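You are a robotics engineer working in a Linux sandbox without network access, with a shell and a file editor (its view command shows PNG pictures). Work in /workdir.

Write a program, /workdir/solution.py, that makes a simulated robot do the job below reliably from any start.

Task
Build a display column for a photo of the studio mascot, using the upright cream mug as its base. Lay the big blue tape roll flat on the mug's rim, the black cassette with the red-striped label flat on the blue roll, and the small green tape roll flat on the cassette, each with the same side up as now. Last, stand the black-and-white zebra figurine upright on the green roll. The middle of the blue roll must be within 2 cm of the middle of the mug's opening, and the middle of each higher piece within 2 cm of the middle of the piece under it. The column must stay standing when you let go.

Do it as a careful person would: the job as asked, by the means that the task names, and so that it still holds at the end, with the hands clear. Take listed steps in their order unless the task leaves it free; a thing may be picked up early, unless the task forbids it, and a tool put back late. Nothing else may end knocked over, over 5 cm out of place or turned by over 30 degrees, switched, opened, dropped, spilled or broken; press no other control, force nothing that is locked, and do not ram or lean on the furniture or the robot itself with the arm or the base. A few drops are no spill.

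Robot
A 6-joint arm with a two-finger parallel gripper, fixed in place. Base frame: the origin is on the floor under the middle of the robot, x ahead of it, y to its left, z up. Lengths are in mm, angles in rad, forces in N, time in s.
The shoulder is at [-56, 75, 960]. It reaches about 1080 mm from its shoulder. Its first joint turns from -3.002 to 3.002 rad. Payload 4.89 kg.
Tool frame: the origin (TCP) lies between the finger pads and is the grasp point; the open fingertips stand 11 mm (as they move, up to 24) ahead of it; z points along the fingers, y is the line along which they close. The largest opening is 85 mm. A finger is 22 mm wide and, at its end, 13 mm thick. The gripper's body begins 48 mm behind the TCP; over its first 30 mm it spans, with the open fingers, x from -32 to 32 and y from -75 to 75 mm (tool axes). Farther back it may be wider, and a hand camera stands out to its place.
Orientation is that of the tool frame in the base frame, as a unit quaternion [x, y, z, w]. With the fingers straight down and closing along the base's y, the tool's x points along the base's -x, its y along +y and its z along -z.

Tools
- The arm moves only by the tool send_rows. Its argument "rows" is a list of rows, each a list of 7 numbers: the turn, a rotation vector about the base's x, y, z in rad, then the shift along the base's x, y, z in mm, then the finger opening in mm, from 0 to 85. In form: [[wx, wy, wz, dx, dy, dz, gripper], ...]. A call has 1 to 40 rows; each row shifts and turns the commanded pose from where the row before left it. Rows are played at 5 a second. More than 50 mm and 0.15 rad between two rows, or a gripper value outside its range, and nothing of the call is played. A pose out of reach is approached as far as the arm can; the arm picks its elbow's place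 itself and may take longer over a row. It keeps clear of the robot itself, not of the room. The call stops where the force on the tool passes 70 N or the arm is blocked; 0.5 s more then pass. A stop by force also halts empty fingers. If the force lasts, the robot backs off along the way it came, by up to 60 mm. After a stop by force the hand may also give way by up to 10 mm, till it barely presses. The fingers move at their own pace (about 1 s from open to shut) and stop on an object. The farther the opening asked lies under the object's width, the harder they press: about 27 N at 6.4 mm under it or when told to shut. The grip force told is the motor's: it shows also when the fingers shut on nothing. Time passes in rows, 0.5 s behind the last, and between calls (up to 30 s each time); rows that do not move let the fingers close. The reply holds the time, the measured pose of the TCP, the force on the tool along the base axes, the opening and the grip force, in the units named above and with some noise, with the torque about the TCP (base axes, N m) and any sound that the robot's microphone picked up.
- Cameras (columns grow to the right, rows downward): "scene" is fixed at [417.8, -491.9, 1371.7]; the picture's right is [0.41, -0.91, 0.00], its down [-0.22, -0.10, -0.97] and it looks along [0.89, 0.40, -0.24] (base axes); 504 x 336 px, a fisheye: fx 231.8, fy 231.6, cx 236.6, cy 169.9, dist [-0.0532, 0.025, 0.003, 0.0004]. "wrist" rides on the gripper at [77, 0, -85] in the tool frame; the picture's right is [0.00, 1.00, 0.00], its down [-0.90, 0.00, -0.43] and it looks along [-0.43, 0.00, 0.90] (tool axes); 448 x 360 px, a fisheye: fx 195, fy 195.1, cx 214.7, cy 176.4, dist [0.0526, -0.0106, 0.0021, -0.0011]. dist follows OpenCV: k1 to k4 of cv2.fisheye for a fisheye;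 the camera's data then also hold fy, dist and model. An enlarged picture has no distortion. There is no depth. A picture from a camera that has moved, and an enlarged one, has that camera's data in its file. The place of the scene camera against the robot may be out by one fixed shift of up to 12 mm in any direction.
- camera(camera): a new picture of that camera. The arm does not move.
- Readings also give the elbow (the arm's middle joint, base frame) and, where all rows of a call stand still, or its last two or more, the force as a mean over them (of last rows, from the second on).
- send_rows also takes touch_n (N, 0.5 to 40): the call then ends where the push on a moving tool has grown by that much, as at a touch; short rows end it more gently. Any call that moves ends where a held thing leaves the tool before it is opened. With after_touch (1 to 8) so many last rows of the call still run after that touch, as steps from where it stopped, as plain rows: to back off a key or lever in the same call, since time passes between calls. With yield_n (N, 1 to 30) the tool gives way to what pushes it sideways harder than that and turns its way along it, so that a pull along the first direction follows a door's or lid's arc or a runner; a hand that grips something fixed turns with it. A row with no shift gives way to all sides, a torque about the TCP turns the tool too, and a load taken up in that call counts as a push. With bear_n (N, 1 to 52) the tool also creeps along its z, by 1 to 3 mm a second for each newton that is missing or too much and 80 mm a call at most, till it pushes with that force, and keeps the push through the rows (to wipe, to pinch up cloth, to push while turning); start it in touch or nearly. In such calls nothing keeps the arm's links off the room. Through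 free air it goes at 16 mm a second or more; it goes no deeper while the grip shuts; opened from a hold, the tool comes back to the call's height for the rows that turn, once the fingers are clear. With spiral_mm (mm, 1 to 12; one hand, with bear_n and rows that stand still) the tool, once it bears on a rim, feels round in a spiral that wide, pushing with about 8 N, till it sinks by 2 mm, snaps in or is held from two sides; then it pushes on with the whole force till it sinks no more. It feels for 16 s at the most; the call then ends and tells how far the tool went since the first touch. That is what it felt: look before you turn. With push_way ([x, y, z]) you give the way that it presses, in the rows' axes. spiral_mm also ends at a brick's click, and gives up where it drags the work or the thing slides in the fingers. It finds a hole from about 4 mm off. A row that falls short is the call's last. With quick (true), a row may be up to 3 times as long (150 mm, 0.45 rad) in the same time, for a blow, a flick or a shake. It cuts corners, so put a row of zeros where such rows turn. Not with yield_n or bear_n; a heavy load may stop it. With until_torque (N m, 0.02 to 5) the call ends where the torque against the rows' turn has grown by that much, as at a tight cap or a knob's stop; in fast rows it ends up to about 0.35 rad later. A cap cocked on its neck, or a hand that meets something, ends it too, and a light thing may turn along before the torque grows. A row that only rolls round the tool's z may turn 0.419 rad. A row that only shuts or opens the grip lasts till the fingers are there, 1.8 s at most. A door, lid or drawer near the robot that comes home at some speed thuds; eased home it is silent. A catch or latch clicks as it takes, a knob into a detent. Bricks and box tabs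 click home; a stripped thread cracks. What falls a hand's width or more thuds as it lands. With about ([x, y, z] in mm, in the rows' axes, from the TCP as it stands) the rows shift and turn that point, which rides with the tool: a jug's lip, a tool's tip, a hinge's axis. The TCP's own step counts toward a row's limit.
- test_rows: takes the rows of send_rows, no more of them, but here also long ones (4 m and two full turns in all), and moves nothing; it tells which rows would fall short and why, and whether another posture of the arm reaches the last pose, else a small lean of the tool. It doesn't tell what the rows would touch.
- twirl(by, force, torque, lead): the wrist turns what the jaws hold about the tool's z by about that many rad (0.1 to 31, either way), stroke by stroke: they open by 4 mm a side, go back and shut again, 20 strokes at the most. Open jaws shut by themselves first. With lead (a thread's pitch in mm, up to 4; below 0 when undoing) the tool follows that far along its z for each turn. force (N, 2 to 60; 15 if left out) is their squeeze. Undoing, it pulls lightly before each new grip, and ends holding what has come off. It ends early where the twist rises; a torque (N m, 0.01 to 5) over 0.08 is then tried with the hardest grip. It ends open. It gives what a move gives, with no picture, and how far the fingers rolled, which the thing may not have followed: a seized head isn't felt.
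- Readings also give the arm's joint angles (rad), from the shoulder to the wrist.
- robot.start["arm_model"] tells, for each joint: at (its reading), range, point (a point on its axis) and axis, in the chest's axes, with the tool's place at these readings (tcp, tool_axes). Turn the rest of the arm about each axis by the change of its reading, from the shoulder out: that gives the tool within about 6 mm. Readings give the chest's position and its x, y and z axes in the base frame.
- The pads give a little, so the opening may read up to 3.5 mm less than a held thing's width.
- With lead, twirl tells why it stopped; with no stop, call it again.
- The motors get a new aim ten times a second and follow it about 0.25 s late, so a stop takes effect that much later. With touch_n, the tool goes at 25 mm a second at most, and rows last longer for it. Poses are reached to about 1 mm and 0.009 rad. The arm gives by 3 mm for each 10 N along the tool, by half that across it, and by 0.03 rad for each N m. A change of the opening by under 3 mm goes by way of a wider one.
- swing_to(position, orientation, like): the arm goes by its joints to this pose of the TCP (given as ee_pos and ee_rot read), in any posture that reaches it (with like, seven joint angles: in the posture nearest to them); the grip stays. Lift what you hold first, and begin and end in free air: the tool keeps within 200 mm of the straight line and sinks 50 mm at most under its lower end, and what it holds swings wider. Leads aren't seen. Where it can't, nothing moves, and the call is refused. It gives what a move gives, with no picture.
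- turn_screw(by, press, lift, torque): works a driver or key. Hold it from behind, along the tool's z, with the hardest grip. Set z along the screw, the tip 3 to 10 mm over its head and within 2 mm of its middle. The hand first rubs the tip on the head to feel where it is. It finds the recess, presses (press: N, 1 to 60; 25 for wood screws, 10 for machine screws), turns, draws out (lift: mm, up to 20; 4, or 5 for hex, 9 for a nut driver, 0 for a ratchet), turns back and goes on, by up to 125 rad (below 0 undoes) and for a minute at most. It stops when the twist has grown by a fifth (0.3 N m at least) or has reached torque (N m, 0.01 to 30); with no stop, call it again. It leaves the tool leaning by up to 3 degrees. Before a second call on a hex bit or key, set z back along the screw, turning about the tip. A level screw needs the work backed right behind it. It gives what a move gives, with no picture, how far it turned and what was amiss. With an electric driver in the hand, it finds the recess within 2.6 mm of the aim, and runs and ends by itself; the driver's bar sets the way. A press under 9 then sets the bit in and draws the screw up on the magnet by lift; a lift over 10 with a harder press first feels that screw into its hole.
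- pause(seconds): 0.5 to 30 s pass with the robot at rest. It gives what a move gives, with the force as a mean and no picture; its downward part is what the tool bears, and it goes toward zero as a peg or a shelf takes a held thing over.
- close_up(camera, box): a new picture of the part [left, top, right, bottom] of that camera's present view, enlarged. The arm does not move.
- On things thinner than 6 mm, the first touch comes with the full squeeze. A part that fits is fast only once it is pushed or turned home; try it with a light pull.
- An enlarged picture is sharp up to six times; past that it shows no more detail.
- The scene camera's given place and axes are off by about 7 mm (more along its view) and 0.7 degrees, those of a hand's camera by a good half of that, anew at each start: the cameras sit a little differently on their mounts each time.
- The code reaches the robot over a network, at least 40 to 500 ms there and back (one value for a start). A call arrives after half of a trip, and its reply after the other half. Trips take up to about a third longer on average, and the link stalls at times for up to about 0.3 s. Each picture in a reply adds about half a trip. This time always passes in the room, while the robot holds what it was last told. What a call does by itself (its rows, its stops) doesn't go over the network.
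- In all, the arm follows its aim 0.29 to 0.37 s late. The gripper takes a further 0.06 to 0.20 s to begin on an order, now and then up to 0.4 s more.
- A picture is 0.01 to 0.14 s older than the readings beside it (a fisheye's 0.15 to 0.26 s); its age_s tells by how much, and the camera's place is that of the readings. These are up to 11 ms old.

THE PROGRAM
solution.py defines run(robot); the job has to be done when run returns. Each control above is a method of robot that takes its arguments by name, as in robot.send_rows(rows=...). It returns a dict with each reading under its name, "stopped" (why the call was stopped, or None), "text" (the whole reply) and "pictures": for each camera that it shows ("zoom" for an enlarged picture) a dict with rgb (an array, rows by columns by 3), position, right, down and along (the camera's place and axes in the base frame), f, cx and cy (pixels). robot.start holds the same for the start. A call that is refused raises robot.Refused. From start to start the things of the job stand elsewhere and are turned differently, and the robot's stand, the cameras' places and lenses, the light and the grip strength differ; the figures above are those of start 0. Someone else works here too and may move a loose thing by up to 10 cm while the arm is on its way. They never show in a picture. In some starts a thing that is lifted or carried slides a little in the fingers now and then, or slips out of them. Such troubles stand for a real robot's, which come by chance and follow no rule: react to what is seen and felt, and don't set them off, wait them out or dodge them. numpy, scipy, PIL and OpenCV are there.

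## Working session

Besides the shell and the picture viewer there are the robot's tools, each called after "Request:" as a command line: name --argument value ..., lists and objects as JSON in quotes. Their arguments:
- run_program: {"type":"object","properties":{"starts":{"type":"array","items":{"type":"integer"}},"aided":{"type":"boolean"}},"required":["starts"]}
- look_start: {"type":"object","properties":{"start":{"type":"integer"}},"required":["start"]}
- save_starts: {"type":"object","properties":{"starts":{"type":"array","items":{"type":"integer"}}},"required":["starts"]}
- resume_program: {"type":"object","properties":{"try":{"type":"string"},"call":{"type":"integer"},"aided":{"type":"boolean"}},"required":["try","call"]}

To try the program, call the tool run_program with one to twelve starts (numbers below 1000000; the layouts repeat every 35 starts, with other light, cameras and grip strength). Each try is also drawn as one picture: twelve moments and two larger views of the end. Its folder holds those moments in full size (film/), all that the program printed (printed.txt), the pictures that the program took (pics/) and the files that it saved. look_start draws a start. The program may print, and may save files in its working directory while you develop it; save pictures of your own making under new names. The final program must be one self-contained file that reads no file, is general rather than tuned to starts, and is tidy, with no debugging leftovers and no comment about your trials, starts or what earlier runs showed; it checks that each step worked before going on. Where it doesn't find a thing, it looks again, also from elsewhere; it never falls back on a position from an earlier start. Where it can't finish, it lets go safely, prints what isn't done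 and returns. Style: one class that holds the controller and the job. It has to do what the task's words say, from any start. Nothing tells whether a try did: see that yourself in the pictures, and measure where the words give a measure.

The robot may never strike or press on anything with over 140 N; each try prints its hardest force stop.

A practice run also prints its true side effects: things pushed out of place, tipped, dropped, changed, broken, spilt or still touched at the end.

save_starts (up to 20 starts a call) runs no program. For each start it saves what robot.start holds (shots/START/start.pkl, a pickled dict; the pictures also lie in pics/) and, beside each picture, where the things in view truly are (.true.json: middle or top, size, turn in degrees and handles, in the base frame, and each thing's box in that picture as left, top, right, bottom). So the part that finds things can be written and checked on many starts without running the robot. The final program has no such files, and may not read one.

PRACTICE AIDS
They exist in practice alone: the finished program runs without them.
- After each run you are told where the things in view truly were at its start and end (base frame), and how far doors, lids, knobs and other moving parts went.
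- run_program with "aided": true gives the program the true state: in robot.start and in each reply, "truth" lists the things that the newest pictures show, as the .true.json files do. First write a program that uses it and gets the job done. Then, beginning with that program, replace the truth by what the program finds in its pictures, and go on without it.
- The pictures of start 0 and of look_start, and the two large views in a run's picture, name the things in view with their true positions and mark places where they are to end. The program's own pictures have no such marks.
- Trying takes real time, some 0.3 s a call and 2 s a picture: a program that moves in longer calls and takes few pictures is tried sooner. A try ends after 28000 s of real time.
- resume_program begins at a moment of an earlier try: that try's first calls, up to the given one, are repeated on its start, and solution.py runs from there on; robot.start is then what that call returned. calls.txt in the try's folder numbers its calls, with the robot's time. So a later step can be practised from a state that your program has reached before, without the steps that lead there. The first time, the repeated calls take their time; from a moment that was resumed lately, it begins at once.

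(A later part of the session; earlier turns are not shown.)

View /tmp/o.png

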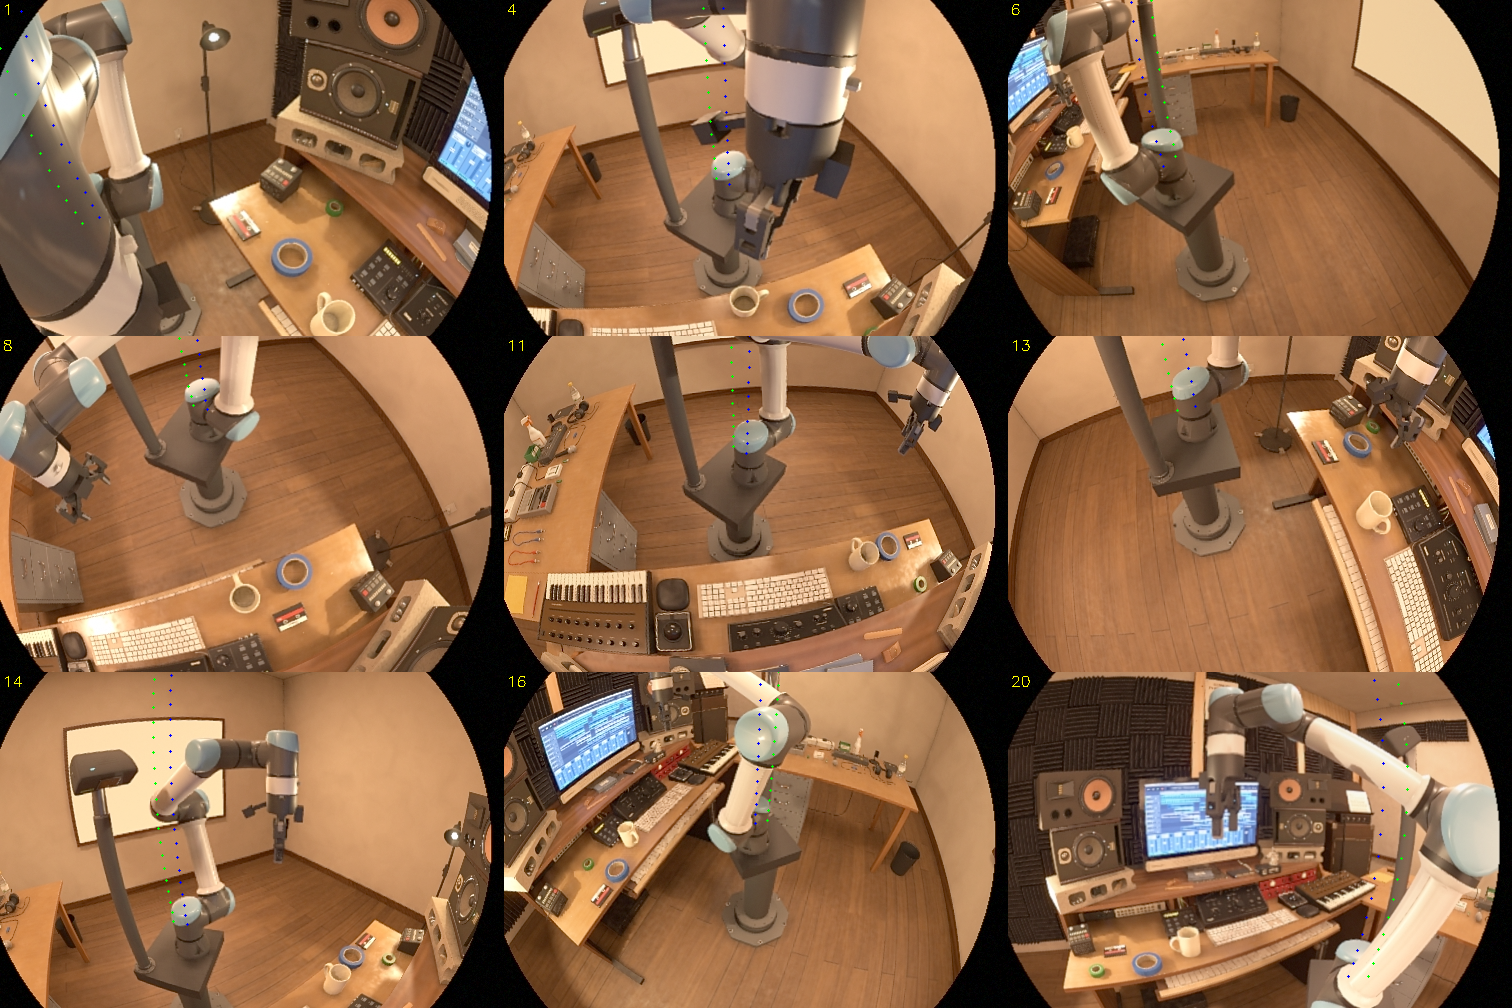

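```bash
cd /workdir && wc -l src/*.py dev/*.py && cat src/00_head.py src/10_geometry.py
```

```text
  123 src/00_head.py
  194 src/10_geometry.py
  153 src/20_motion.py
   62 src/30_camera.py
   68 src/40_marks.py
  136 src/50_finding.py
  154 src/55_looking.py
  248 src/60_handling.py
   84 src/70_job.py
    9 dev/a.py
   12 dev/b.py
    6 dev/build.py
   52 dev/explib.py
   23 dev/room.py
   12 dev/show.py
   13 dev/slides.py
   12 dev/summ.py
   81 dev/view.py
    9 dev/x_desk.py
   71 dev/x_log.py
   18 dev/x_main.py
   28 dev/x_res.py
 1568 total
"""Builds the mascot column: blue roll, cassette, green roll and zebra, stacked on the mug.

The hand camera finds the desk and the things on it. Every move is checked beforehand against a box
model of the furniture, every piece is measured again in the fingers, set down by touch and looked at.
Lengths are in mm and angles in rad. Poses are 4 x 4 matrices in the base frame.
"""
import functools
import itertools

import cv2
import numpy as np
from scipy.ndimage import gaussian_filter1d
from scipy.optimize import least_squares
from scipy.sparse.csgraph import dijkstra
from scipy.spatial.transform import Rotation

UP = np.array([0.0, 0.0, 1.0])
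DESK_TOP = 800.0
TOLERANCE = 6.0  # how far off its seat a piece may be left
HOVER = (-12, 0, 14)  # from its seat to where a piece is measured before it is lowered, along the desk's axes
NO_WAY = "no free way"

# The furniture in the desk's own frame (origin under its front left corner, x to the back, y to the left):
# middle x, y, length, width, turn in degrees, foot, top.
FURNITURE = {
    "wall": (825, -1250, 50, 3800, 0, 0, 2500),
    "desk": (350, -800, 700, 1600, 0, 770, 800),
    "piano": (110, -930, 280, 1210, 0, 660, 745),
    "shelf": (480, -725, 380, 1450, 0, 953, 972),
    "left post": (482, -9, 375, 18, 0, 800, 953),
    "middle post": (520, -500, 300, 30, 0, 800, 953),
    "rack": (585, -262, 170, 485, 0, 800, 930),
    "preamps": (502, -1205, 335, 450, 0, 800, 953),
    "recorder": (238, -67, 104, 100, -78, 800, 896),
    "interface": (281, -538, 164, 170, -91, 800, 860),
    "controller": (300, -805, 220, 340, 0, 800, 905),
    "keyboard": (130, -839, 115, 422, 0, 800, 817),
    "trackball": (162, -1135, 245, 100, 0, 800, 858),
    "synth": (215, -1428, 190, 445, 0, 800, 885),
    "synth keys": (62, -1428, 115, 445, 0, 800, 850),
    "left block": (442, -131, 397, 260, -62, 972, 1064),
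    "left speaker": (487, -130, 330, 246, -68, 1064, 1304),
    "left top speaker": (453, -121, 382, 220, -64, 1304, 1519),
    "right block": (507, -1336, 397, 260, 62, 972, 1064),
    "right speaker": (540, -1410, 330, 246, 58, 1064, 1304),
    "right top speaker": (505, -1400, 390, 230, 60, 1304, 1519),
    "screen": (472, -748, 55, 652, 0, 1025, 1470),
    "shelf clutter": (470, -730, 280, 470, 0, 972, 1005),
    "direct box": (327, -1040, 124, 76, -95, 972, 1013),
    "side table": (-675, -1950, 1350, 600, 0, 720, 750),
    "lamp shade": (240, 490, 150, 280, 0, 1170, 1360),
    "lamp pole": (260, 583, 40, 40, 0, 0, 1300),
}

# The things as prisms in their own frames (origin in the middle of the foot): middle, half sizes, corner radius.
SOLIDS = {
    "mug": [((0, 0, 47.5), (0, 0, 47.5), 39.0), ((0, 0, 52), (0, 0, 36), 77.0)],
    "blue roll": [((0, 0, 12.5), (0, 0, 12.5), 56.0)],
    "cassette": [((0, 0, 4.5), (50, 32, 4.5), 0.0)],
    "green roll": [((0, 0, 9.5), (0, 0, 9.5), 31.0)],
    "zebra": [((0, 0, 22), (2, 0, 22), 23.0), ((12, 0, 65), (24, 2, 22), 12.0)],
}
HEIGHT = {"mug": 95, "blue roll": 25, "cassette": 9, "green roll": 19, "zebra": 87}
ORDER = list(HEIGHT)
TURN_STEP = {"cassette": 0.13, "zebra": 0.17}  # for the search of things that are not round

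# The zebra stands on the origin and faces along x. Its neck's sections (z, middle x, radius), its head's
# (x, middle z, radius), and their stripes: the width, then points as degrees round and mm along.
NECK = [(0, 0.5, 23.2), (13.6, 0.8, 21.9), (27.3, -1.4, 17.9), (41, -3, 15.1), (52.7, -3.9, 12.4), (62.4, -3.9, 7.8)]
HEAD = [(2, 56, 13.2), (9.7, 54.6, 14.9), (17.5, 52.8, 14.6), (25.4, 48.3, 12.2), (33.2, 42.6, 9.6)]
ZEBRA_BALLS = np.array([(x, 0, z, r) for z, x, r in NECK] + [(x, 0, z, r) for x, z, r in HEAD] + [(38, 0, 40, 12)])
NECK_STRIPES = [
    (3.4, [(0, 19.5), (15, 21), (27, 26.3), (33, 32.2), (38, 39)]),
    (2.2, [(0, 9.2), (20, 10.7), (38, 16.6), (52, 24.4), (60, 34), (65, 47)]),
    (2.9, [(25, 2.8), (50, 9.7), (70, 17.5), (84, 28.3), (96, 42), (104, 55.5)]),
    (2.4, [(56, 2.8), (80, 13.1), (101, 25.3), (118, 37), (133, 49.7), (150, 54.6)]),
    (3.2, [(80, 2.8), (100, 11.7), (120, 21), (142, 29.7), (162, 34.6)]),
    (2.4, [(100, 2.4), (120, 9.7), (140, 16.1), (165, 21)]),
    (3.2, [(130, 2.8), (145, 6.3), (160, 8.7), (180, 9.2)]),
]
HEAD_STRIPES = [
    (2.2, [(0, 8.8), (60, 8.8), (95, 7.8), (130, 7.8)]),
    (2.2, [(0, 15.3), (160, 15.3)]),
    (2.0, [(0, 22), (70, 22.1), (140, 23.4), (180, 24.9)]),
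    (1.8, [(0, 26.8), (70, 27.8), (120, 31.2)]),
]

# In the desk's frame: the lamp's bulb, and where things may lie (x range, y range, height).
LAMP = (235, 425, 1244)
FREE_DESK = ((10, 480), (-640, -10), DESK_TOP)
BOX_TOP = ((280, 376), (-1110, -970), 1013)
SHELF_TOP = ((300, 480), (-1220, -930), 972)

# Weights on the logs of red, green and blue. Each gives about 1 across an edge out of such a colour.
BRIGHT, BLUE, GREEN, RED, PALE = np.array([[0.4, 0.4, 0.4], [-0.6, 0, 0.6], [-0.8, 1.6, -0.8], [1.4, -1.4, 0], [-2, 0, 2]])

# How far a fit may move a pose: shifts and turns along its own axes, or along the tool's for a held piece.
ON_TABLE = np.array([15, 15, 0, 0, 0, 0.2])
LOOSE = np.array([6, 6, 6, 0.1, 0.1, 0.1])
IN_HAND = np.array([3, 1.5, 3, 0.03, 0.1, 0.03])
MOUNT_SPREAD = np.array([3, 3, 4, 0.006, 0.006, 0.006])

# The arm: upper arm, forearm, the wrist's offset beside the arm's plane, wrist link, wrist to TCP.
UPPER_ARM, FOREARM, WRIST_SIDE, WRIST_LINK, HAND_LENGTH = 425.0, 392.0, 134.0, 100.0, 242.1


class ColumnBuilder:
    def __init__(self, robot):
        self.robot = robot
        self.reading = robot.start
        model = robot.start["arm_model"]
        self.base = np.add(model["point"][0], robot.start["chest position"])
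        self.limits = np.delete(model["range"], 2, axis=0)
        self.mount = np.linalg.inv(self.tool()) @ self.camera_pose(robot.start["pictures"]["wrist"])
        self.mount_error = np.zeros(6)
        self.grip = 85.0
        self.desk = None
        self.places = {}
        self.column = ["mug"]
        self.held = None
        self.width = 0.0
        self.marks = self.make_marks()
        self.random = np.random.default_rng(0)

    # ---- Geometry

    @staticmethod
    def frame(position, turn=0.0):
        """Level poses, turned about the vertical."""
        pose = np.tile(np.eye(4), np.broadcast_shapes(np.shape(position)[:-1], np.shape(turn)) + (1, 1))
        pose[..., 0, 0] = pose[..., 1, 1] = np.cos(turn)
        pose[..., 1, 0], pose[..., 0, 1], pose[..., :3, 3] = np.sin(turn), -np.sin(turn), position
        return pose

    @staticmethod
    def grid(*axes):
        """Every combination of the values, a row each."""
        return np.stack(np.meshgrid(*axes, indexing="ij"), -1).reshape(-1, len(axes)).astype(float)

    @staticmethod
    def turn_of(pose):
        return np.arctan2(pose[1, 0], pose[0, 0])

    @staticmethod
    def apply(pose, points):
        return np.asarray(points) @ np.swapaxes(pose[..., :3, :3], -1, -2) + (
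            pose[..., :3, 3] if pose.ndim == 2 else pose[..., None, :3, 3])

    @staticmethod
    def nudge(six):
        """The pose for a shift and a rotation vector."""
        pose = np.tile(np.eye(4), six.shape[:-1] + (1, 1))
        pose[..., :3, :3], pose[..., :3, 3] = Rotation.from_rotvec(six[..., 3:]).as_matrix(), six[..., :3]
        return pose

    @staticmethod
    def shifted(pose, by):
        pose = pose.copy()
        pose[..., :3, 3] += by
        return pose

    @staticmethod
    def hand_pose(position, heading, tilt):
        """Fingers down, leaning by tilt towards heading; they close along a level line across that heading."""
        heading, tilt = np.broadcast_arrays(heading, tilt)
        pose = np.zeros(heading.shape + (4, 4))
        pose[..., :3, 1] = np.stack([-np.sin(heading), np.cos(heading), 0 * tilt], -1)
        pose[..., :3, 2] = np.stack([np.sin(tilt) * np.cos(heading), np.sin(tilt) * np.sin(heading), -np.cos(tilt)], -1)
        pose[..., :3, 0] = np.cross(pose[..., :3, 1], pose[..., :3, 2])
        pose[..., :3, 3], pose[..., 3, 3] = position, 1
        return pose

    def tool(self):
        pose = np.eye(4)
        pose[:3, :3], pose[:3, 3] = Rotation.from_quat(self.reading["ee_rot"]).as_matrix(), self.reading["ee_pos"]
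        return pose

    def joints(self):
        return np.delete(self.reading["joint angles"], 2)

    # ---- The arm's shape and its clearance

    def forward(self, joints):
        """Tool poses and the centres of balls that cover the arm, for an array of joint angles."""
        swing, lift, bend, pitch, side, roll = np.moveaxis(joints, -1, 0)[..., None]
        ahead = np.concatenate([np.cos(swing), np.sin(swing), 0 * swing], -1)
        beside = np.cross(UP, ahead)
        elbow = self.base + UPPER_ARM * (np.sin(lift) * ahead + np.cos(lift) * UP)
        wrist = elbow + FOREARM * (np.sin(lift + bend) * ahead + np.cos(lift + bend) * UP)
        lean = lift + bend - pitch
        link = np.cos(lean) * ahead - np.sin(lean) * UP
        z = np.sin(side) * np.cross(link, -beside) + np.cos(side) * beside
        x = -np.cos(roll) * link - np.sin(roll) * np.cross(z, link)
        knuckle = wrist + WRIST_SIDE * beside
        root = knuckle + WRIST_LINK * link
        pose = np.zeros(joints.shape[:-1] + (4, 4))
        pose[..., :3, :] = np.stack([x, np.cross(z, x), z, root + HAND_LENGTH * z], -1)
        pose[..., 3, 3] = 1
        balls = [(self.base + 138 * beside + k * (elbow - self.base), 68) for k in np.linspace(0, 1, 7)]
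        balls += [(elbow + k * beside, 68) for k in (0, 70, 165)]
        balls += [(elbow + 7 * beside + k * (wrist - elbow), 46) for k in np.linspace(0.15, 1, 10)]
        balls += [(wrist + k * beside, 46) for k in (-25, 40, 70, 100)]
        balls += [(knuckle + k * link, 45) for k in (-32, 0, 33, 66)]
        balls += [(root + k * z, 43) for k in (-36, -10, 15, 40, 65, 90, 115)]
        return pose, np.stack([b[0] for b in balls], -2), np.array([b[1] for b in balls])

    def inverse(self, poses, posture=1):
        """Joint angles for an array of tool poses, and which poses can be reached. The elbow is up.
        In posture -1 the wrist is flipped, so that it lies above a leaning hand."""
        x, z = poses[..., :3, 0], poses[..., :3, 2]
        root = poses[..., :3, 3] - HAND_LENGTH * z - self.base
        radius = np.maximum(np.hypot(root[..., 0], root[..., 1]), WRIST_SIDE)
        swing = np.arctan2(root[..., 1], root[..., 0]) - np.arcsin(WRIST_SIDE / radius)
        ahead = np.stack([np.cos(swing), np.sin(swing), 0 * swing], -1)
        beside = np.cross(UP, ahead)
        side = posture * np.arccos(np.clip(np.sum(z * beside, -1), -0.999, 0.999))
        link = np.cross(z, beside) / np.sin(side)[..., None]
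        wrist = root - WRIST_LINK * link
        out, high = np.sum(wrist * ahead, -1), wrist[..., 2]
        cosine = (out ** 2 + high ** 2 - UPPER_ARM ** 2 - FOREARM ** 2) / (2 * UPPER_ARM * FOREARM)
        bend = np.arccos(np.clip(cosine, -1, 1))
        lift = np.arctan2(out, high) - np.arctan2(FOREARM * np.sin(bend), UPPER_ARM + FOREARM * np.cos(bend))
        pitch = lift + bend - np.arctan2(-link[..., 2], np.sum(link * ahead, -1))
        roll = np.arctan2(-np.sum(x * np.cross(z, link), -1), -np.sum(x * link, -1))
        joints = np.stack([swing, lift, bend, pitch, side, roll], -1)
        within = np.all((joints > self.limits[:, 0] + 0.04) & (joints < self.limits[:, 1] - 0.04), -1)
        return joints, within & (np.abs(np.sin(side)) > 0.35) & (radius > 230)

    @staticmethod
    def tip_length(opening):
        """How far the fingertips stand ahead of the TCP."""
        return np.sqrt(57.15 ** 2 - (opening / 2 - 5.1) ** 2) - 32.6

    def hand_parts(self, opening, spacing=10):
        """Points on the surface of each part of the hand, in the tool's frame. The first four are the fingertips."""
        def box(*spans):
            grid = self.grid(*[np.linspace(low, high, int(abs(high - low) / spacing) + 2) for low, high in spans])
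            return grid[np.any(np.isclose(grid[..., None], spans), axis=(1, 2))]

        def link(section, start, end):
            return np.concatenate([section + [0, *joint] for joint in np.linspace(start, end, 5)])

        half, tip = opening / 2, self.tip_length(opening)
        ball = box((-8, 8), (-8, 8), (-8, 8))
        ball *= 8 / np.linalg.norm(ball, axis=1, keepdims=True)
        side = [box((-11, 11), (half, half + 7.5), (tip - 37, tip)),
                box((-11, 11), (half + 7.5, half + 13), (tip - 37, tip - 5)),
                box((-12, 12), (half, half + 28), (tip - 56, tip - 39)),
                link(ball, (33, -81), (half + 29, tip - 35 - opening / 8)),
                link(box((-20, 20), (-7, 7), (-7, 7)), (13, -81), (half + 5, tip - 44))]
        angles, z = self.grid(np.arange(24) * np.pi / 12, (-128, -113, -98)).T
        collar = np.stack([53 * np.cos(angles), 53 * np.sin(angles), z], -1)
        camera = self.apply(self.mount, box((-17, 17), (-15, 15), (-30, 0)))
        return [part * [1, sign, 1] for part in side for sign in (1, -1)] + [
            box((-22, 22), (-38, 38), (-100, -46)), box((-54, 32), (-18, 18), (-123, -78)), collar,
            box((38, 75), (-8, 8), (-128, -105)), camera]

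    def obstacles(self, without=()):
        """Upright prisms with rounded corners: pose, half sizes, corner radius."""
        found = [(self.desk @ self.frame([x, y, (foot + top) / 2], np.radians(turn)),
                  np.array([length, width, top - foot]) / 2, 0.0)
                 for name, (x, y, length, width, turn, foot, top) in FURNITURE.items() if name not in without]
        for name, pose in self.places.items():
            if name not in without:
                found += self.solids(name, pose)
        return found

    def solids(self, name, pose):
        return [(pose @ self.frame(middle), np.array(half, float), radius) for middle, half, radius in SOLIDS[name]]

    def gap(self, points, radii, obstacles, enough):
        """For each set of balls, the smallest distance to an obstacle; no more than enough."""
        middle = (points.min(-2) + points.max(-2)) / 2
        bound = (np.linalg.norm(points - middle[:, None], axis=-1) + radii).max(-1)
        smallest = np.full(len(points), float(enough))

        def distance(at, pose, half, radius):
            local = np.abs((at - pose[:3, 3]) @ pose[:3, :3]) - half
            flat = np.hypot(np.maximum(local[..., 0], 0), np.maximum(local[..., 1], 0)) - radius
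            flat += np.minimum(np.maximum(local[..., 0], local[..., 1]), 0)
            return (np.hypot(np.maximum(flat, 0), np.maximum(local[..., 2], 0))
                    + np.minimum(np.maximum(flat, local[..., 2]), 0))

        for obstacle in obstacles:
            near = distance(middle, *obstacle) - bound < smallest
            if near.any():
                smallest[near] = np.minimum(smallest[near], (distance(points[near], *obstacle) - radii).min(-1))
        return smallest

    def landing(self, pose):
        """Where a piece that falls straight down from a pose comes to lie."""
        drop = np.stack(np.broadcast_arrays(*pose[:2, 3], np.arange(round(pose[2, 3]) + 6, 0, -1.0)), -1)
        landed = drop[self.gap(drop[:, None], 0, self.obstacles(), 1) < 0.5]
        return self.frame(landed[0] if len(landed) else [*pose[:2, 3], DESK_TOP], self.turn_of(pose))

    def apart(self, name, first, second):
        """How far apart two poses of a thing are; a round thing's turn does not count."""
        points = self.outline(name) if name in TURN_STEP else np.zeros((1, 3))
        return np.linalg.norm(self.apply(first - second, points), axis=1).max()

    def clearance(self, joints, opening=None, touched=(), enough=40, laden=True):
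        """Room around the arm, the hand and what it holds, for each row of joint angles. The fingertips and the
        held piece may meet the things named as touched, and the hand may close round the first of these."""
        poses, balls, radii = self.forward(joints)
        parts = self.hand_parts(self.grip if opening is None else opening, 15)
        tips = parts[:4] + ([self.apply(self.held[1], self.outline(self.held[0]))] if self.held and laden else [])
        return np.min([self.gap(balls, radii, self.obstacles(), enough),
                       self.gap(self.apply(poses, np.concatenate(parts[4:])), 0, self.obstacles(touched[:1]), enough),
                       self.gap(self.apply(poses, np.concatenate(tips)), 0, self.obstacles(touched), enough)], 0)

    @staticmethod
    def outline(name, margin=0, levels=(-1, 1)):
        """Points around the feet and the tops of a thing's solids, in its own frame."""
        angles = np.linspace(0, 2 * np.pi, 24, endpoint=False) + 0.1
        round_ = np.stack([np.cos(angles), np.sin(angles), 0 * angles], -1)
        return np.concatenate([middle + np.sign(round_) * half + (radius + margin) * round_ + level * half[2] * UP
                               for middle, half, radius in SOLIDS[name][:1 if name == "mug" else 2] for level in levels])
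```

```bash
cd /workdir && cat src/20_motion.py
```

```text
    # ---- Moving

    def send(self, poses, settle=2, **options):
        """Leads the tool from where it is through poses, a row each. Returns why it was stopped, if it was."""
        poses = [self.tool(), *poses]
        rows = [[*Rotation.from_matrix(b[:3, :3] @ a[:3, :3].T).as_rotvec().tolist(),
                 *(b - a)[:3, 3].tolist(), self.grip] for a, b in zip(poses, poses[1:])]
        rows += [[0, 0, 0, 0, 0, 0, self.grip]] * settle
        for first in range(0, len(rows), 40):
            self.reading = self.robot.send_rows(rows=rows[first:first + 40], **options)
            if self.held and self.reading["opening"] < 0.4 * self.width:
                name = self.held[0]
                self.held, self.places[name] = None, self.landing(self.tool() @ self.held[1])
                raise InterruptedError(f"the {name} slipped out of the fingers")
            if self.reading["stopped"]:
                break
        return self.reading["stopped"]

    @staticmethod
    def line(start, end, step):
        """Poses along the straight way from start (left out) to end."""
        turn = Rotation.from_matrix(end[:3, :3] @ start[:3, :3].T).as_rotvec()
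        count = int(max(np.linalg.norm((end - start)[:3, 3]) / step, np.linalg.norm(turn) * 300 / step)) + 1
        shares = np.linspace(0, 1, count + 1)[1:]
        poses = start + shares[:, None, None] * (end - start)
        poses[:, :3, :3] = Rotation.from_rotvec(shares[:, None] * turn).as_matrix() @ start[:3, :3]
        return poses

    def slide(self, pose, step=15, exact=False, **options):
        """A straight move; if exact, what is missed is made up for."""
        stopped = self.send(self.line(self.tool(), pose, step), **options)
        for _ in range(3 if exact else 0):
            if stopped or np.linalg.norm((pose - self.tool())[:3, 3]) < 0.7:
                break
            stopped = self.send(self.line(self.tool(), pose, step), **options)
        return stopped

    def set_grip(self, opening):
        self.grip = float(opening)
        self.send([], settle=3)

    def joint_line(self, start, end, step):
        """Joint angles from start (left out) to end, about step mm apart at the tool."""
        poses = self.forward(np.linspace(start, end, 33))[0]
        shift = np.linalg.norm(np.diff(poses[:, :3, 3], axis=0), axis=1)
        turn = Rotation.from_matrix(poses[1:, :3, :3] @ np.swapaxes(poses[:-1, :3, :3], 1, 2)).magnitude()
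        count = int(32 * max(shift.max(), 270 * turn.max()) / step) + 1
        return np.linspace(start, end, count + 1)[1:]

    def route(self, start, goal, margin=28):
        """Joint-space waypoints from start to goal that keep the margin, or what the two ends allow near them."""
        nodes = np.array([start, goal])
        ends, end_room = self.forward(nodes)[0][:, :3, 3], self.clearance(nodes) - 2

        def roomy(joints):
            places = self.forward(joints)[0][:, :3, 3]
            needed = (end_room + 0.1 * np.linalg.norm(places[:, None] - ends, axis=-1)).min(1)
            off_base = np.linalg.norm((places - self.base)[:, :2], axis=1) > 290
            return off_base & (self.clearance(joints) >= np.minimum(margin, needed))

        @functools.cache
        def free(a, b):
            return roomy(self.joint_line(nodes[a], nodes[b], 12)).all()

        if free(0, 1):
            return [goal]
        shares = self.random.uniform(-0.5, 1.5, (900, 1)).clip(0, 1)
        offsets = self.random.uniform([-1, -0.6, -0.1], [0.1, 0.6, 1], (900, 3)) * self.random.uniform(40, 330, (900, 1))
        poses = self.shifted(self.forward(start + shares * (goal - start))[0], offsets @ self.desk[:3, :3].T)
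        vias, reached = self.inverse(poses, np.sign(goal[4]))
        nodes = np.concatenate([nodes, vias[reached][roomy(vias[reached])]])
        costs = np.sum(((nodes[:, None] - nodes) * [6, 5, 3, 2, 2, 1]) ** 2, -1) + 0.1
        for _ in range(40):
            towards_goal = dijkstra(costs, indices=1, return_predecessors=True)[1]
            path = [0]
            while path[-1] != 1:
                path.append(towards_goal[path[-1]])
            blocked = [step for step in itertools.pairwise(path) if not free(*step)]
            if not blocked:
                short = [0]
                while short[-1] != 1:
                    short.append(next(node for node in reversed(path) if free(short[-1], node)))
                return list(nodes[short[1:]])
            for a, b in blocked:
                costs[a, b] = costs[b, a] = 1e9
        return None

    def lookout(self, heading):
        """A tool pose high up and near the robot, from which the camera sees far along a heading."""
        return self.hand_pose(self.base + [390 * np.cos(heading), 390 * np.sin(heading), 340], heading, 0.3)

    def travel(self, pose, posture=1):
        """Goes through free air to a pose. Returns why it did not get there, if it did not."""
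        if np.sign(self.joints()[4]) != posture:
            stopped = self.flip_wrist(posture)
            if stopped:
                return stopped
        goal, reached = self.inverse(pose, posture)
        return self.drive(goal) if reached else NO_WAY

    def drive(self, goal):
        """Goes through free air to joint angles of the same posture. Returns why it did not, if it did not."""
        waypoints = self.route(self.joints(), goal)
        if waypoints is None:
            return NO_WAY
        way = np.concatenate([self.joint_line(a, b, 36) for a, b in itertools.pairwise([self.joints(), *waypoints])])
        return self.send(self.forward(way)[0], settle=3)

    def flip_wrist(self, posture):
        """Takes the wrist into its other posture, high above the desk. Returns why it did not, if it did not."""
        for heading in self.turn_of(self.desk) + np.array([0, -0.4, 0.4, -0.8]):
            plain = self.inverse(self.lookout(heading))[0]
            start, end = [np.array([*plain[:3], -0.6, -plain[4], 0]), plain][::posture]
            way = self.joint_line(start, end, 36)
            if self.clearance(way, enough=100).min() > 80:
                before, after = way[way[:, 4] * posture < -0.3], way[way[:, 4] * posture > 0.3]
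                return (self.drive(start) or self.send(self.forward(before)[0]) or self.swing(after[0])
                        or self.send(self.forward(after[1:])[0]))
        return NO_WAY

    def swing(self, joints):
        pose = self.forward(joints)[0]
        self.reading = self.robot.swing_to(position=pose[:3, 3].tolist(), like=np.insert(joints, 2, 0).tolist(),
                                           orientation=Rotation.from_matrix(pose[:3, :3]).as_quat().tolist())
        return self.reading["stopped"]

    def rank(self, ways, costs, opening=None, touched=(), least=4, posture=1):
        """Sorts ways (rows of tool poses) by their cost, the room along them and the arm's travel to them.
        Returns the numbers and the costs of those that can be reached with the least room.
        A held piece is taken to stay in the hand for the first two poses of a way."""
        joints, reached = self.inverse(ways, posture)
        numbers = np.flatnonzero(reached.all(1))
        room = np.full(len(ways), 35.0)
        for k in reversed(range(ways.shape[1])):
            if len(numbers):
                here = self.clearance(joints[numbers, k], opening, touched, 35, laden=k < 2)
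                room[numbers] = np.minimum(room[numbers], here)
                numbers = numbers[room[numbers] >= least]
        first = joints[numbers, 0]
        costs = (costs[numbers] + 20 / room[numbers] + 0.12 * np.linalg.norm(first - self.joints(), axis=1)
                 + 0.15 * np.maximum(np.abs(first[:, 5]) - 1.6, 0) + np.maximum(0.6 - first[:, 2], 0))
        return numbers[costs.argsort()], np.sort(costs)

    def go_to_any(self, poses, posture=1):
        """Goes to the first of the poses to which there is a way, and returns its number."""
        for number, pose in enumerate(poses[:8]):
            stopped = self.travel(pose, posture)
            if not stopped:
                return number
            if stopped != NO_WAY:
                raise InterruptedError(f"the arm was stopped on its way: {stopped}")
        return None
```

```bash
cd /workdir && cat src/30_camera.py src/40_marks.py src/50_finding.py
```

```text
    # ---- Pictures

    @staticmethod
    def camera_pose(picture):
        pose = np.eye(4)
        pose[:3] = np.column_stack([picture[key] for key in ("right", "down", "along", "position")])
        return pose

    def eye(self, picture, mount_error=None):
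        """Where the hand camera truly was for a picture."""
        return self.camera_pose(picture) @ self.nudge(self.mount_error if mount_error is None else mount_error)

    @staticmethod
    def lens(picture, seen):
        """Pixels of points given in the camera's frame."""
        flat, depth = seen[..., :2], seen[..., 2:]
        if picture.get("model") == "fisheye":
            radius = np.linalg.norm(flat, axis=-1, keepdims=True) + 1e-9
            angle = np.arctan2(radius, depth)
            flat = flat * (angle / radius * np.polyval(np.float32([*picture["dist"][::-1], 1]), angle ** 2))
        else:
            flat = flat / np.maximum(depth, 1e-3)
        return flat * np.float32([picture["f"], picture.get("fy", picture["f"])]) + np.float32(
            [picture["cx"], picture["cy"]])

    def project(self, picture, points, mount_error=None):
        return self.lens(picture, self.apply(np.linalg.inv(self.eye(picture, mount_error)), points))

    @staticmethod
    def sample(image, pixels):
        flat = np.clip(pixels, -50, 2000).astype(np.float32).reshape(len(pixels), -1, 2)
        return cv2.remap(image, flat, None, cv2.INTER_LINEAR).reshape(pixels.shape[:-1] + image.shape[2:])

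    def prepare(self, picture):
        """Adds a picture's colours as floats and a mask of what is neither the hand nor the lens's rim."""
        height, width = picture["rgb"].shape[:2]
        clear = np.ones((height, width), np.float32)
        if picture.get("model") == "fisheye":
            rows, columns = np.indices((height, width))
            clear[np.hypot(columns - picture["cx"], rows - picture["cy"]) > 1.13 * picture["f"]] = 0
        to_camera = np.linalg.inv(self.mount @ self.nudge(self.mount_error))
        for part in self.hand_parts(np.clip(self.reading["opening"], 0, 85))[:11]:
            seen = self.apply(to_camera, part)
            pixels = np.clip(self.lens(picture, seen[seen[:, 2] > 8]), -5000, 5000)
            cv2.fillConvexPoly(clear, cv2.convexHull(pixels.astype(np.int32)), 0)
        grow = 2 * int(picture["f"] * 0.015) + 1
        return dict(picture, colour=picture["rgb"] + np.float32(12), clear=cv2.erode(clear, np.ones((grow, grow))))

    def look(self):
        return self.prepare(self.robot.camera(camera="wrist")["pictures"]["wrist"])

    def look_closely(self, points):
        """An enlarged picture that holds the points."""
        wide = self.robot.start["pictures"]["wrist"]
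        eye = self.tool() @ self.mount @ self.nudge(self.mount_error)
        pixels = self.lens(wide, self.apply(np.linalg.inv(eye), points))
        size = np.array(wide["rgb"].shape[1::-1])
        half = np.clip(np.ptp(pixels, axis=0).max() / 2 + 4, 36, 150)
        middle = np.clip((pixels.min(0) + pixels.max(0)) / 2, half, size - half)
        box = np.concatenate([middle - half, middle + half]).round().astype(int).tolist()
        return self.prepare(self.robot.close_up(camera="wrist", box=box)["pictures"]["zoom"])

    # ---- What the things look like

    def make_marks(self):
        """Points on each thing's colour edges, in its own frame. A mark has six rows: its place, the way along
        the edge, the way out across it, the normals of two faces (it shows where just one of them does) and
        the weights of the colour that lies inside."""
        def ring(radius, count):
            angles = np.arange(count) * 2 * np.pi / count
            out = np.stack([np.cos(angles), np.sin(angles), 0 * angles], -1)
            return radius * out, out

        def path(corners, spacing):
            """Points along a line through corners; outside is on its right."""
            points, out = [], []
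            for a, b in zip(np.insert(corners[:-1], 2, 0, axis=1), np.insert(corners[1:], 2, 0, axis=1)):
                length = np.linalg.norm(b - a)
                count = max(int(length / spacing), 1)
                points += [a + (b - a) * (k + 0.5) / count for k in range(count)]
                out += [np.cross(b - a, UP) / length] * count
            return np.array(points), np.array(out)

        def marks(*rows):
            return np.stack(np.broadcast_arrays(*rows), 1)

        def flat(shape, height, colour):
            points, out = shape
            return marks(points + height * UP, np.cross(UP, out), out, UP, 0 * UP, colour)

        def brim(shape, height, face, colour):
            points, out = shape
            return marks(points + height * UP, np.cross(UP, out), (out + face) / 2 ** 0.5, face, out, colour)

        def walled(shape, height, colour):
            return [brim(shape, height, UP, colour), brim(shape, 0, -UP, colour)]

        def oblong(half, low, high):
            return path([(-half, low), (half, low), (half, high), (-half, high), (-half, low)], 9)

        def stripes(sections, table, axes):
            along, middle, radius = np.transpose(sections)
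            for (width, corners), side in itertools.product(table, (1, -1)):
                angle, at = (np.interp(np.linspace(0, len(corners) - 1, 200), range(len(corners)), values)
                             for values in np.transpose(corners))
                normal = np.stack([np.cos(np.radians(angle)), side * np.sin(np.radians(angle)), 0 * at], -1)
                points = np.interp(at, along, radius)[:, None] * normal + np.stack(
                    [np.interp(at, along, middle), 0 * at, at], -1)
                way = np.gradient(points, axis=0)
                steps = np.linalg.norm(way, axis=1)
                some = np.searchsorted(steps.cumsum(), np.arange(2, steps.sum(), 6))
                points, way, normal = (rows[some][:, axes] for rows in (points, way / steps[:, None], normal + 0.2 * UP))
                for out in (np.cross(way, normal), np.cross(normal, way)):
                    yield marks(points + width / 2 * out, way, 0.6 * out, normal, 0 * UP, -BRIGHT)

        mouth = ring(35.5, 20)
        keyboard = path([(80, -629), (67, -1050), (179, -1054), (192, -627), (80, -629)], 40)
        found = {
            "desk": [flat(path([(170, 0), (0, 0), (0, -320)], 14), DESK_TOP, 2 * BRIGHT), flat(keyboard, 812, PALE),
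                     flat(path([(200, -462), (197, -615)], 20), DESK_TOP, -BRIGHT),
                     flat(path([(214, -630), (208, -970)], 60), DESK_TOP, -BRIGHT)],
            "mug": [*walled(ring(39.4, 56), 94, PALE), brim((mouth[0], -mouth[1]), 94.5, UP, 2 * BRIGHT)],
            "blue roll": [*walled(ring(56, 48), 25, BLUE), flat(ring(41, 40), 25, -BLUE)],
            "cassette": [*walled(oblong(49.8, -31.8, 31.6), 8.7, -BRIGHT), flat(oblong(45.2, 15.2, 29.7), 8.7, BRIGHT),
                         flat(oblong(45.2, -14.7, -2.5), 8.7, RED + BRIGHT)],
            "green roll": [*walled(ring(31, 40), 19, GREEN), flat(ring(20.2, 24), 19, -GREEN)],
            "zebra": [*stripes(NECK, NECK_STRIPES, [0, 1, 2]), *stripes(HEAD, HEAD_STRIPES, [2, 1, 0])],
        }
        return {name: np.concatenate(parts) for name, parts in found.items()}

    # ---- Finding things

    def showing(self, marks, picture, poses):
        """Which of a thing's marks face the camera, for each of its poses."""
        eyes = np.einsum("...i,...ij", self.eye(picture)[:3, 3] - poses[..., :3, 3], poses[..., :3, :3])
        first, second = (eyes @ marks[:, k].T - np.sum(marks[:, k] * marks[:, 0], -1) for k in (3, 4))
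        grazing = 0.25 * np.linalg.norm(eyes - marks[:, 0].mean(0), axis=-1, keepdims=True) * ~marks[:, 4].any(-1)
        return (first > grazing) != (second > 0)

    def hidden(self, eye, points, without, by_held=True):
        """Which points lie behind the furniture, another thing or what the hand holds."""
        obstacles = self.obstacles(without) if self.desk is not None else []
        if by_held and self.held and self.held[0] not in without:
            obstacles += self.solids(self.held[0], self.tool() @ self.held[1])
        rays = points[:, None] + np.linspace(0.17, 1, 40)[:, None] ** 2 * (eye - points)[:, None]
        return self.gap(rays, 0, obstacles, 1) < 0

    def score(self, marks, picture, poses, span):
        """For each pose, how well the colours span mm to either side of the marks agree with them; 1 at best."""
        marks = marks[self.showing(marks, picture, poses[::len(poses) // 200 + 1]).any(0)]
        points = np.concatenate([marks[:, 0] - span * marks[:, 2], marks[:, 0] + span * marks[:, 2]])
        points = np.float32(np.insert(points, 3, 1, axis=1))
        to_camera = np.linalg.inv(self.eye(picture))
        distance = np.median(np.linalg.norm(self.apply(to_camera, self.apply(poses[len(poses) // 2], marks[:, 0])), axis=1))
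        blur = np.clip(0.4 * span * picture["f"] / distance, 0.3, 8)
        image = np.dstack([np.log(cv2.GaussianBlur(picture["colour"], (0, 0), blur)), picture["clear"]])
        scores = []
        for some in np.array_split(poses, len(poses) // 1500 + 1):
            seen = (np.float32(to_camera @ some)[:, :3].reshape(-1, 4) @ points.T).reshape(len(some), 3, -1)
            inside, outside = np.split(self.sample(image, self.lens(picture, seen.swapaxes(1, 2))), 2, axis=1)
            showing = self.showing(marks, picture, some)
            clear = showing & (inside[..., 3] + outside[..., 3] > 1.99)
            contrast = np.clip(np.einsum("nmk,mk->nm", (inside - outside)[..., :3], np.float32(marks[:, 5])), -0.7, 0.7)
            scores.append(np.sum(contrast * clear, 1) / (0.35 * (showing.sum(1) + clear.sum(1)) + 1))
        return np.concatenate(scores)

    def trace(self, name, picture, pose, reach):
        """Looks for each mark's edge within reach mm of where the pose puts it. Returns the marks that have one,
        the rays to their edges in the camera's frame, the size of a pixel there, and how many marks are in view."""
        eye = self.eye(picture)
        marks = self.marks[name][self.showing(self.marks[name], picture, pose)]
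        under = self.column[:self.column.index(name)] if name in self.column else ()
        marks = marks[~self.hidden(eye[:3, 3], self.apply(pose, marks[:, 0]), (name, "desk", *under))]
        if name == "zebra":
            rays = marks[:, :1] + np.linspace(0, 0.5, 30)[:, None] * (np.linalg.solve(pose, eye)[:3, 3] - marks[:, :1])
            depth = np.linalg.norm(rays[:, :, None] - ZEBRA_BALLS[:, :3], axis=-1) / ZEBRA_BALLS[:, 3]
            marks = marks[np.all(depth > 0.85, axis=(1, 2))]
        if not len(marks):
            return marks, np.zeros((0, 3)), np.zeros(0), 0
        to_camera = np.linalg.inv(eye) @ pose
        points = self.apply(to_camera, marks[:, 0])
        along, out = marks[:, 1] @ to_camera[:3, :3].T, marks[:, 2] @ to_camera[:3, :3].T
        across = np.cross(points, along)
        across *= (np.sign(np.sum(across * out, 1)) / np.linalg.norm(across, axis=1))[:, None]
        pixel = np.linalg.norm(points, axis=1) / picture["f"]
        step = max(0.5 * np.median(pixel), 0.2)
        count = int(reach / step) + 2
        offsets = np.arange(-count - 5, count + 6) * step
        spots = (points[:, None, None] + offsets[:, None, None] * across[:, None, None]
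                 + np.linspace(-5, 5, 5)[:, None] * step * along[:, None, None])
        pixels = self.lens(picture, spots)
        clear = self.sample(picture["clear"], pixels).min(2)[:, 5:-5] > 0.99
        colour = self.sample(picture["colour"], pixels).mean(2)
        change = gaussian_filter1d(colour, 2, axis=1, order=1) / (gaussian_filter1d(colour, 5, axis=1) + 1)
        slope = -6 * np.einsum("nmk,nk->nm", change, marks[:, 5])[:, 5:-5]
        peaks = (slope[:, 1:-1] > np.maximum(slope[:, :-2], slope[:, 2:])) & clear[:, 1:-1]
        worth = np.minimum(slope[:, 1:-1], 0.8) * peaks * (1 - 0.5 * (offsets[6:-6] / offsets[6]) ** 2)
        best = worth.argmax(1)
        before, peak, after = (slope[np.arange(len(marks)), best + k] for k in range(3))
        offset = offsets[6 + best] + 0.5 * step * (after - before) / np.maximum(2 * peak - before - after, 1e-6)
        found = worth.max(1) > 0.13
        return marks[found], (points + offset[:, None] * across)[found], pixel[found], np.sum(clear[:, count] | found)

    def fit(self, name, pictures, pose, freedom, reach=5, calibrate=False):
        """Moves a pose, by about freedom at most, until the marks lie on their edges. Returns it, the share of
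        the marks in view that do, and their number. With calibrate, the camera's seat is fitted too."""
        spread = np.concatenate([freedom, MOUNT_SPREAD * calibrate])
        free = spread > 0
        values = np.concatenate([np.zeros(6), self.mount_error])
        pivot = self.tool() if self.held and self.held[0] == name else pose

        def moved():
            return pivot @ self.nudge(values[:6]) @ np.linalg.solve(pivot, pose)

        def misses(scaled):
            values[free] = scaled * spread[free]
            result = []
            for picture, (marks, rays, pixel, _) in zip(pictures, traces):
                to_camera = np.linalg.inv(self.eye(picture, values[6:])) @ moved()
                normals = np.cross(rays, marks[:, 1] @ to_camera[:3, :3].T)
                miss = np.sum(self.apply(to_camera, marks[:, 0]) * normals, 1) / np.linalg.norm(normals, axis=1)
                result.append(miss / np.maximum(pixel, 0.9))
            return np.concatenate(result)

        def residuals(scaled, tolerance):
            miss = misses(scaled)
            return np.concatenate([miss / (1 + (miss / tolerance) ** 2) ** 0.375, 0.7 * scaled])

        for share in (1, 0.6, 0.35):
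            traces = [self.trace(name, picture, moved(), reach * share) for picture in pictures]
            scaled = least_squares(residuals, values[free] / spread[free], args=(2 * share,), max_nfev=30).x
            agree = int(np.sum(np.abs(misses(scaled)) < 1))
            self.mount_error = values[6:].copy()
        return moved(), agree / max(sum(trace[3] for trace in traces), 1), agree

    def search(self, name, picture, poses, span, freedom, tries=3):
        """Fits a thing from the best few of the poses. Returns the best fit."""
        if len(poses) > 6000:
            scores = self.score(self.marks[name][::len(self.marks[name]) // 28], picture, poses, span)
            poses = poses[scores.argsort()[-6000:]]
        scores = self.score(self.marks[name], picture, poses, span)
        ends = self.marks[name][::len(self.marks[name]) // 6, 0]
        fits = []
        for _ in range(tries):
            pose = poses[scores.argmax()]
            fits.append(self.fit(name, [picture], pose, freedom, reach=1.5 * span))
            scores[np.linalg.norm(self.apply(poses, ends) - self.apply(pose, ends), axis=-1).max(1) < 3 * span] = -1
        return max(fits, key=lambda fit: fit[1] * fit[2] ** 0.5)

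    def sight_desk(self, picture, roll):
        """Looks for the desk about the place where the blue roll lies on it."""
        spots = self.grid(np.arange(-400, -20, 14), np.arange(40, 640, 14), [0])
        turns = self.frame(roll * [1, 1, 0], np.radians(np.arange(0, 360, 2.5)))
        poses = (turns[:, None] @ self.frame(spots)).reshape(-1, 4, 4)
        ahead = np.sum((poses[:, :3, 3] - self.base) * poses[:, :3, 0], 1)
        return self.search("desk", picture, poses[(ahead > 150) & (ahead < 800)], 12, [30, 30, 0, 0, 0, 0.1])

    def sight_roll(self, picture):
        """Looks for the blue roll at the desk's height, anywhere within reach."""
        spots = self.grid(*[np.arange(-1100, 1100, 5)] * 2, [DESK_TOP]) + self.base * [1, 1, 0]
        blue = np.log(picture["colour"]) @ BLUE
        blue = cv2.dilate(np.float32(blue > np.median(blue) + 0.3) * picture["clear"], np.ones((5, 5)))
        band = np.array([[48, 0, 25], [0, 48, 25], [-48, 0, 25], [0, -48, 25]])
        spots = spots[self.sample(blue, self.project(picture, spots.reshape(440, -1, 1, 3) + band)).sum(-1).ravel() > 1.5]
        return self.search("blue roll", picture, self.frame(spots), 4, ON_TABLE) if len(spots) else (None, 0, 0)
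```

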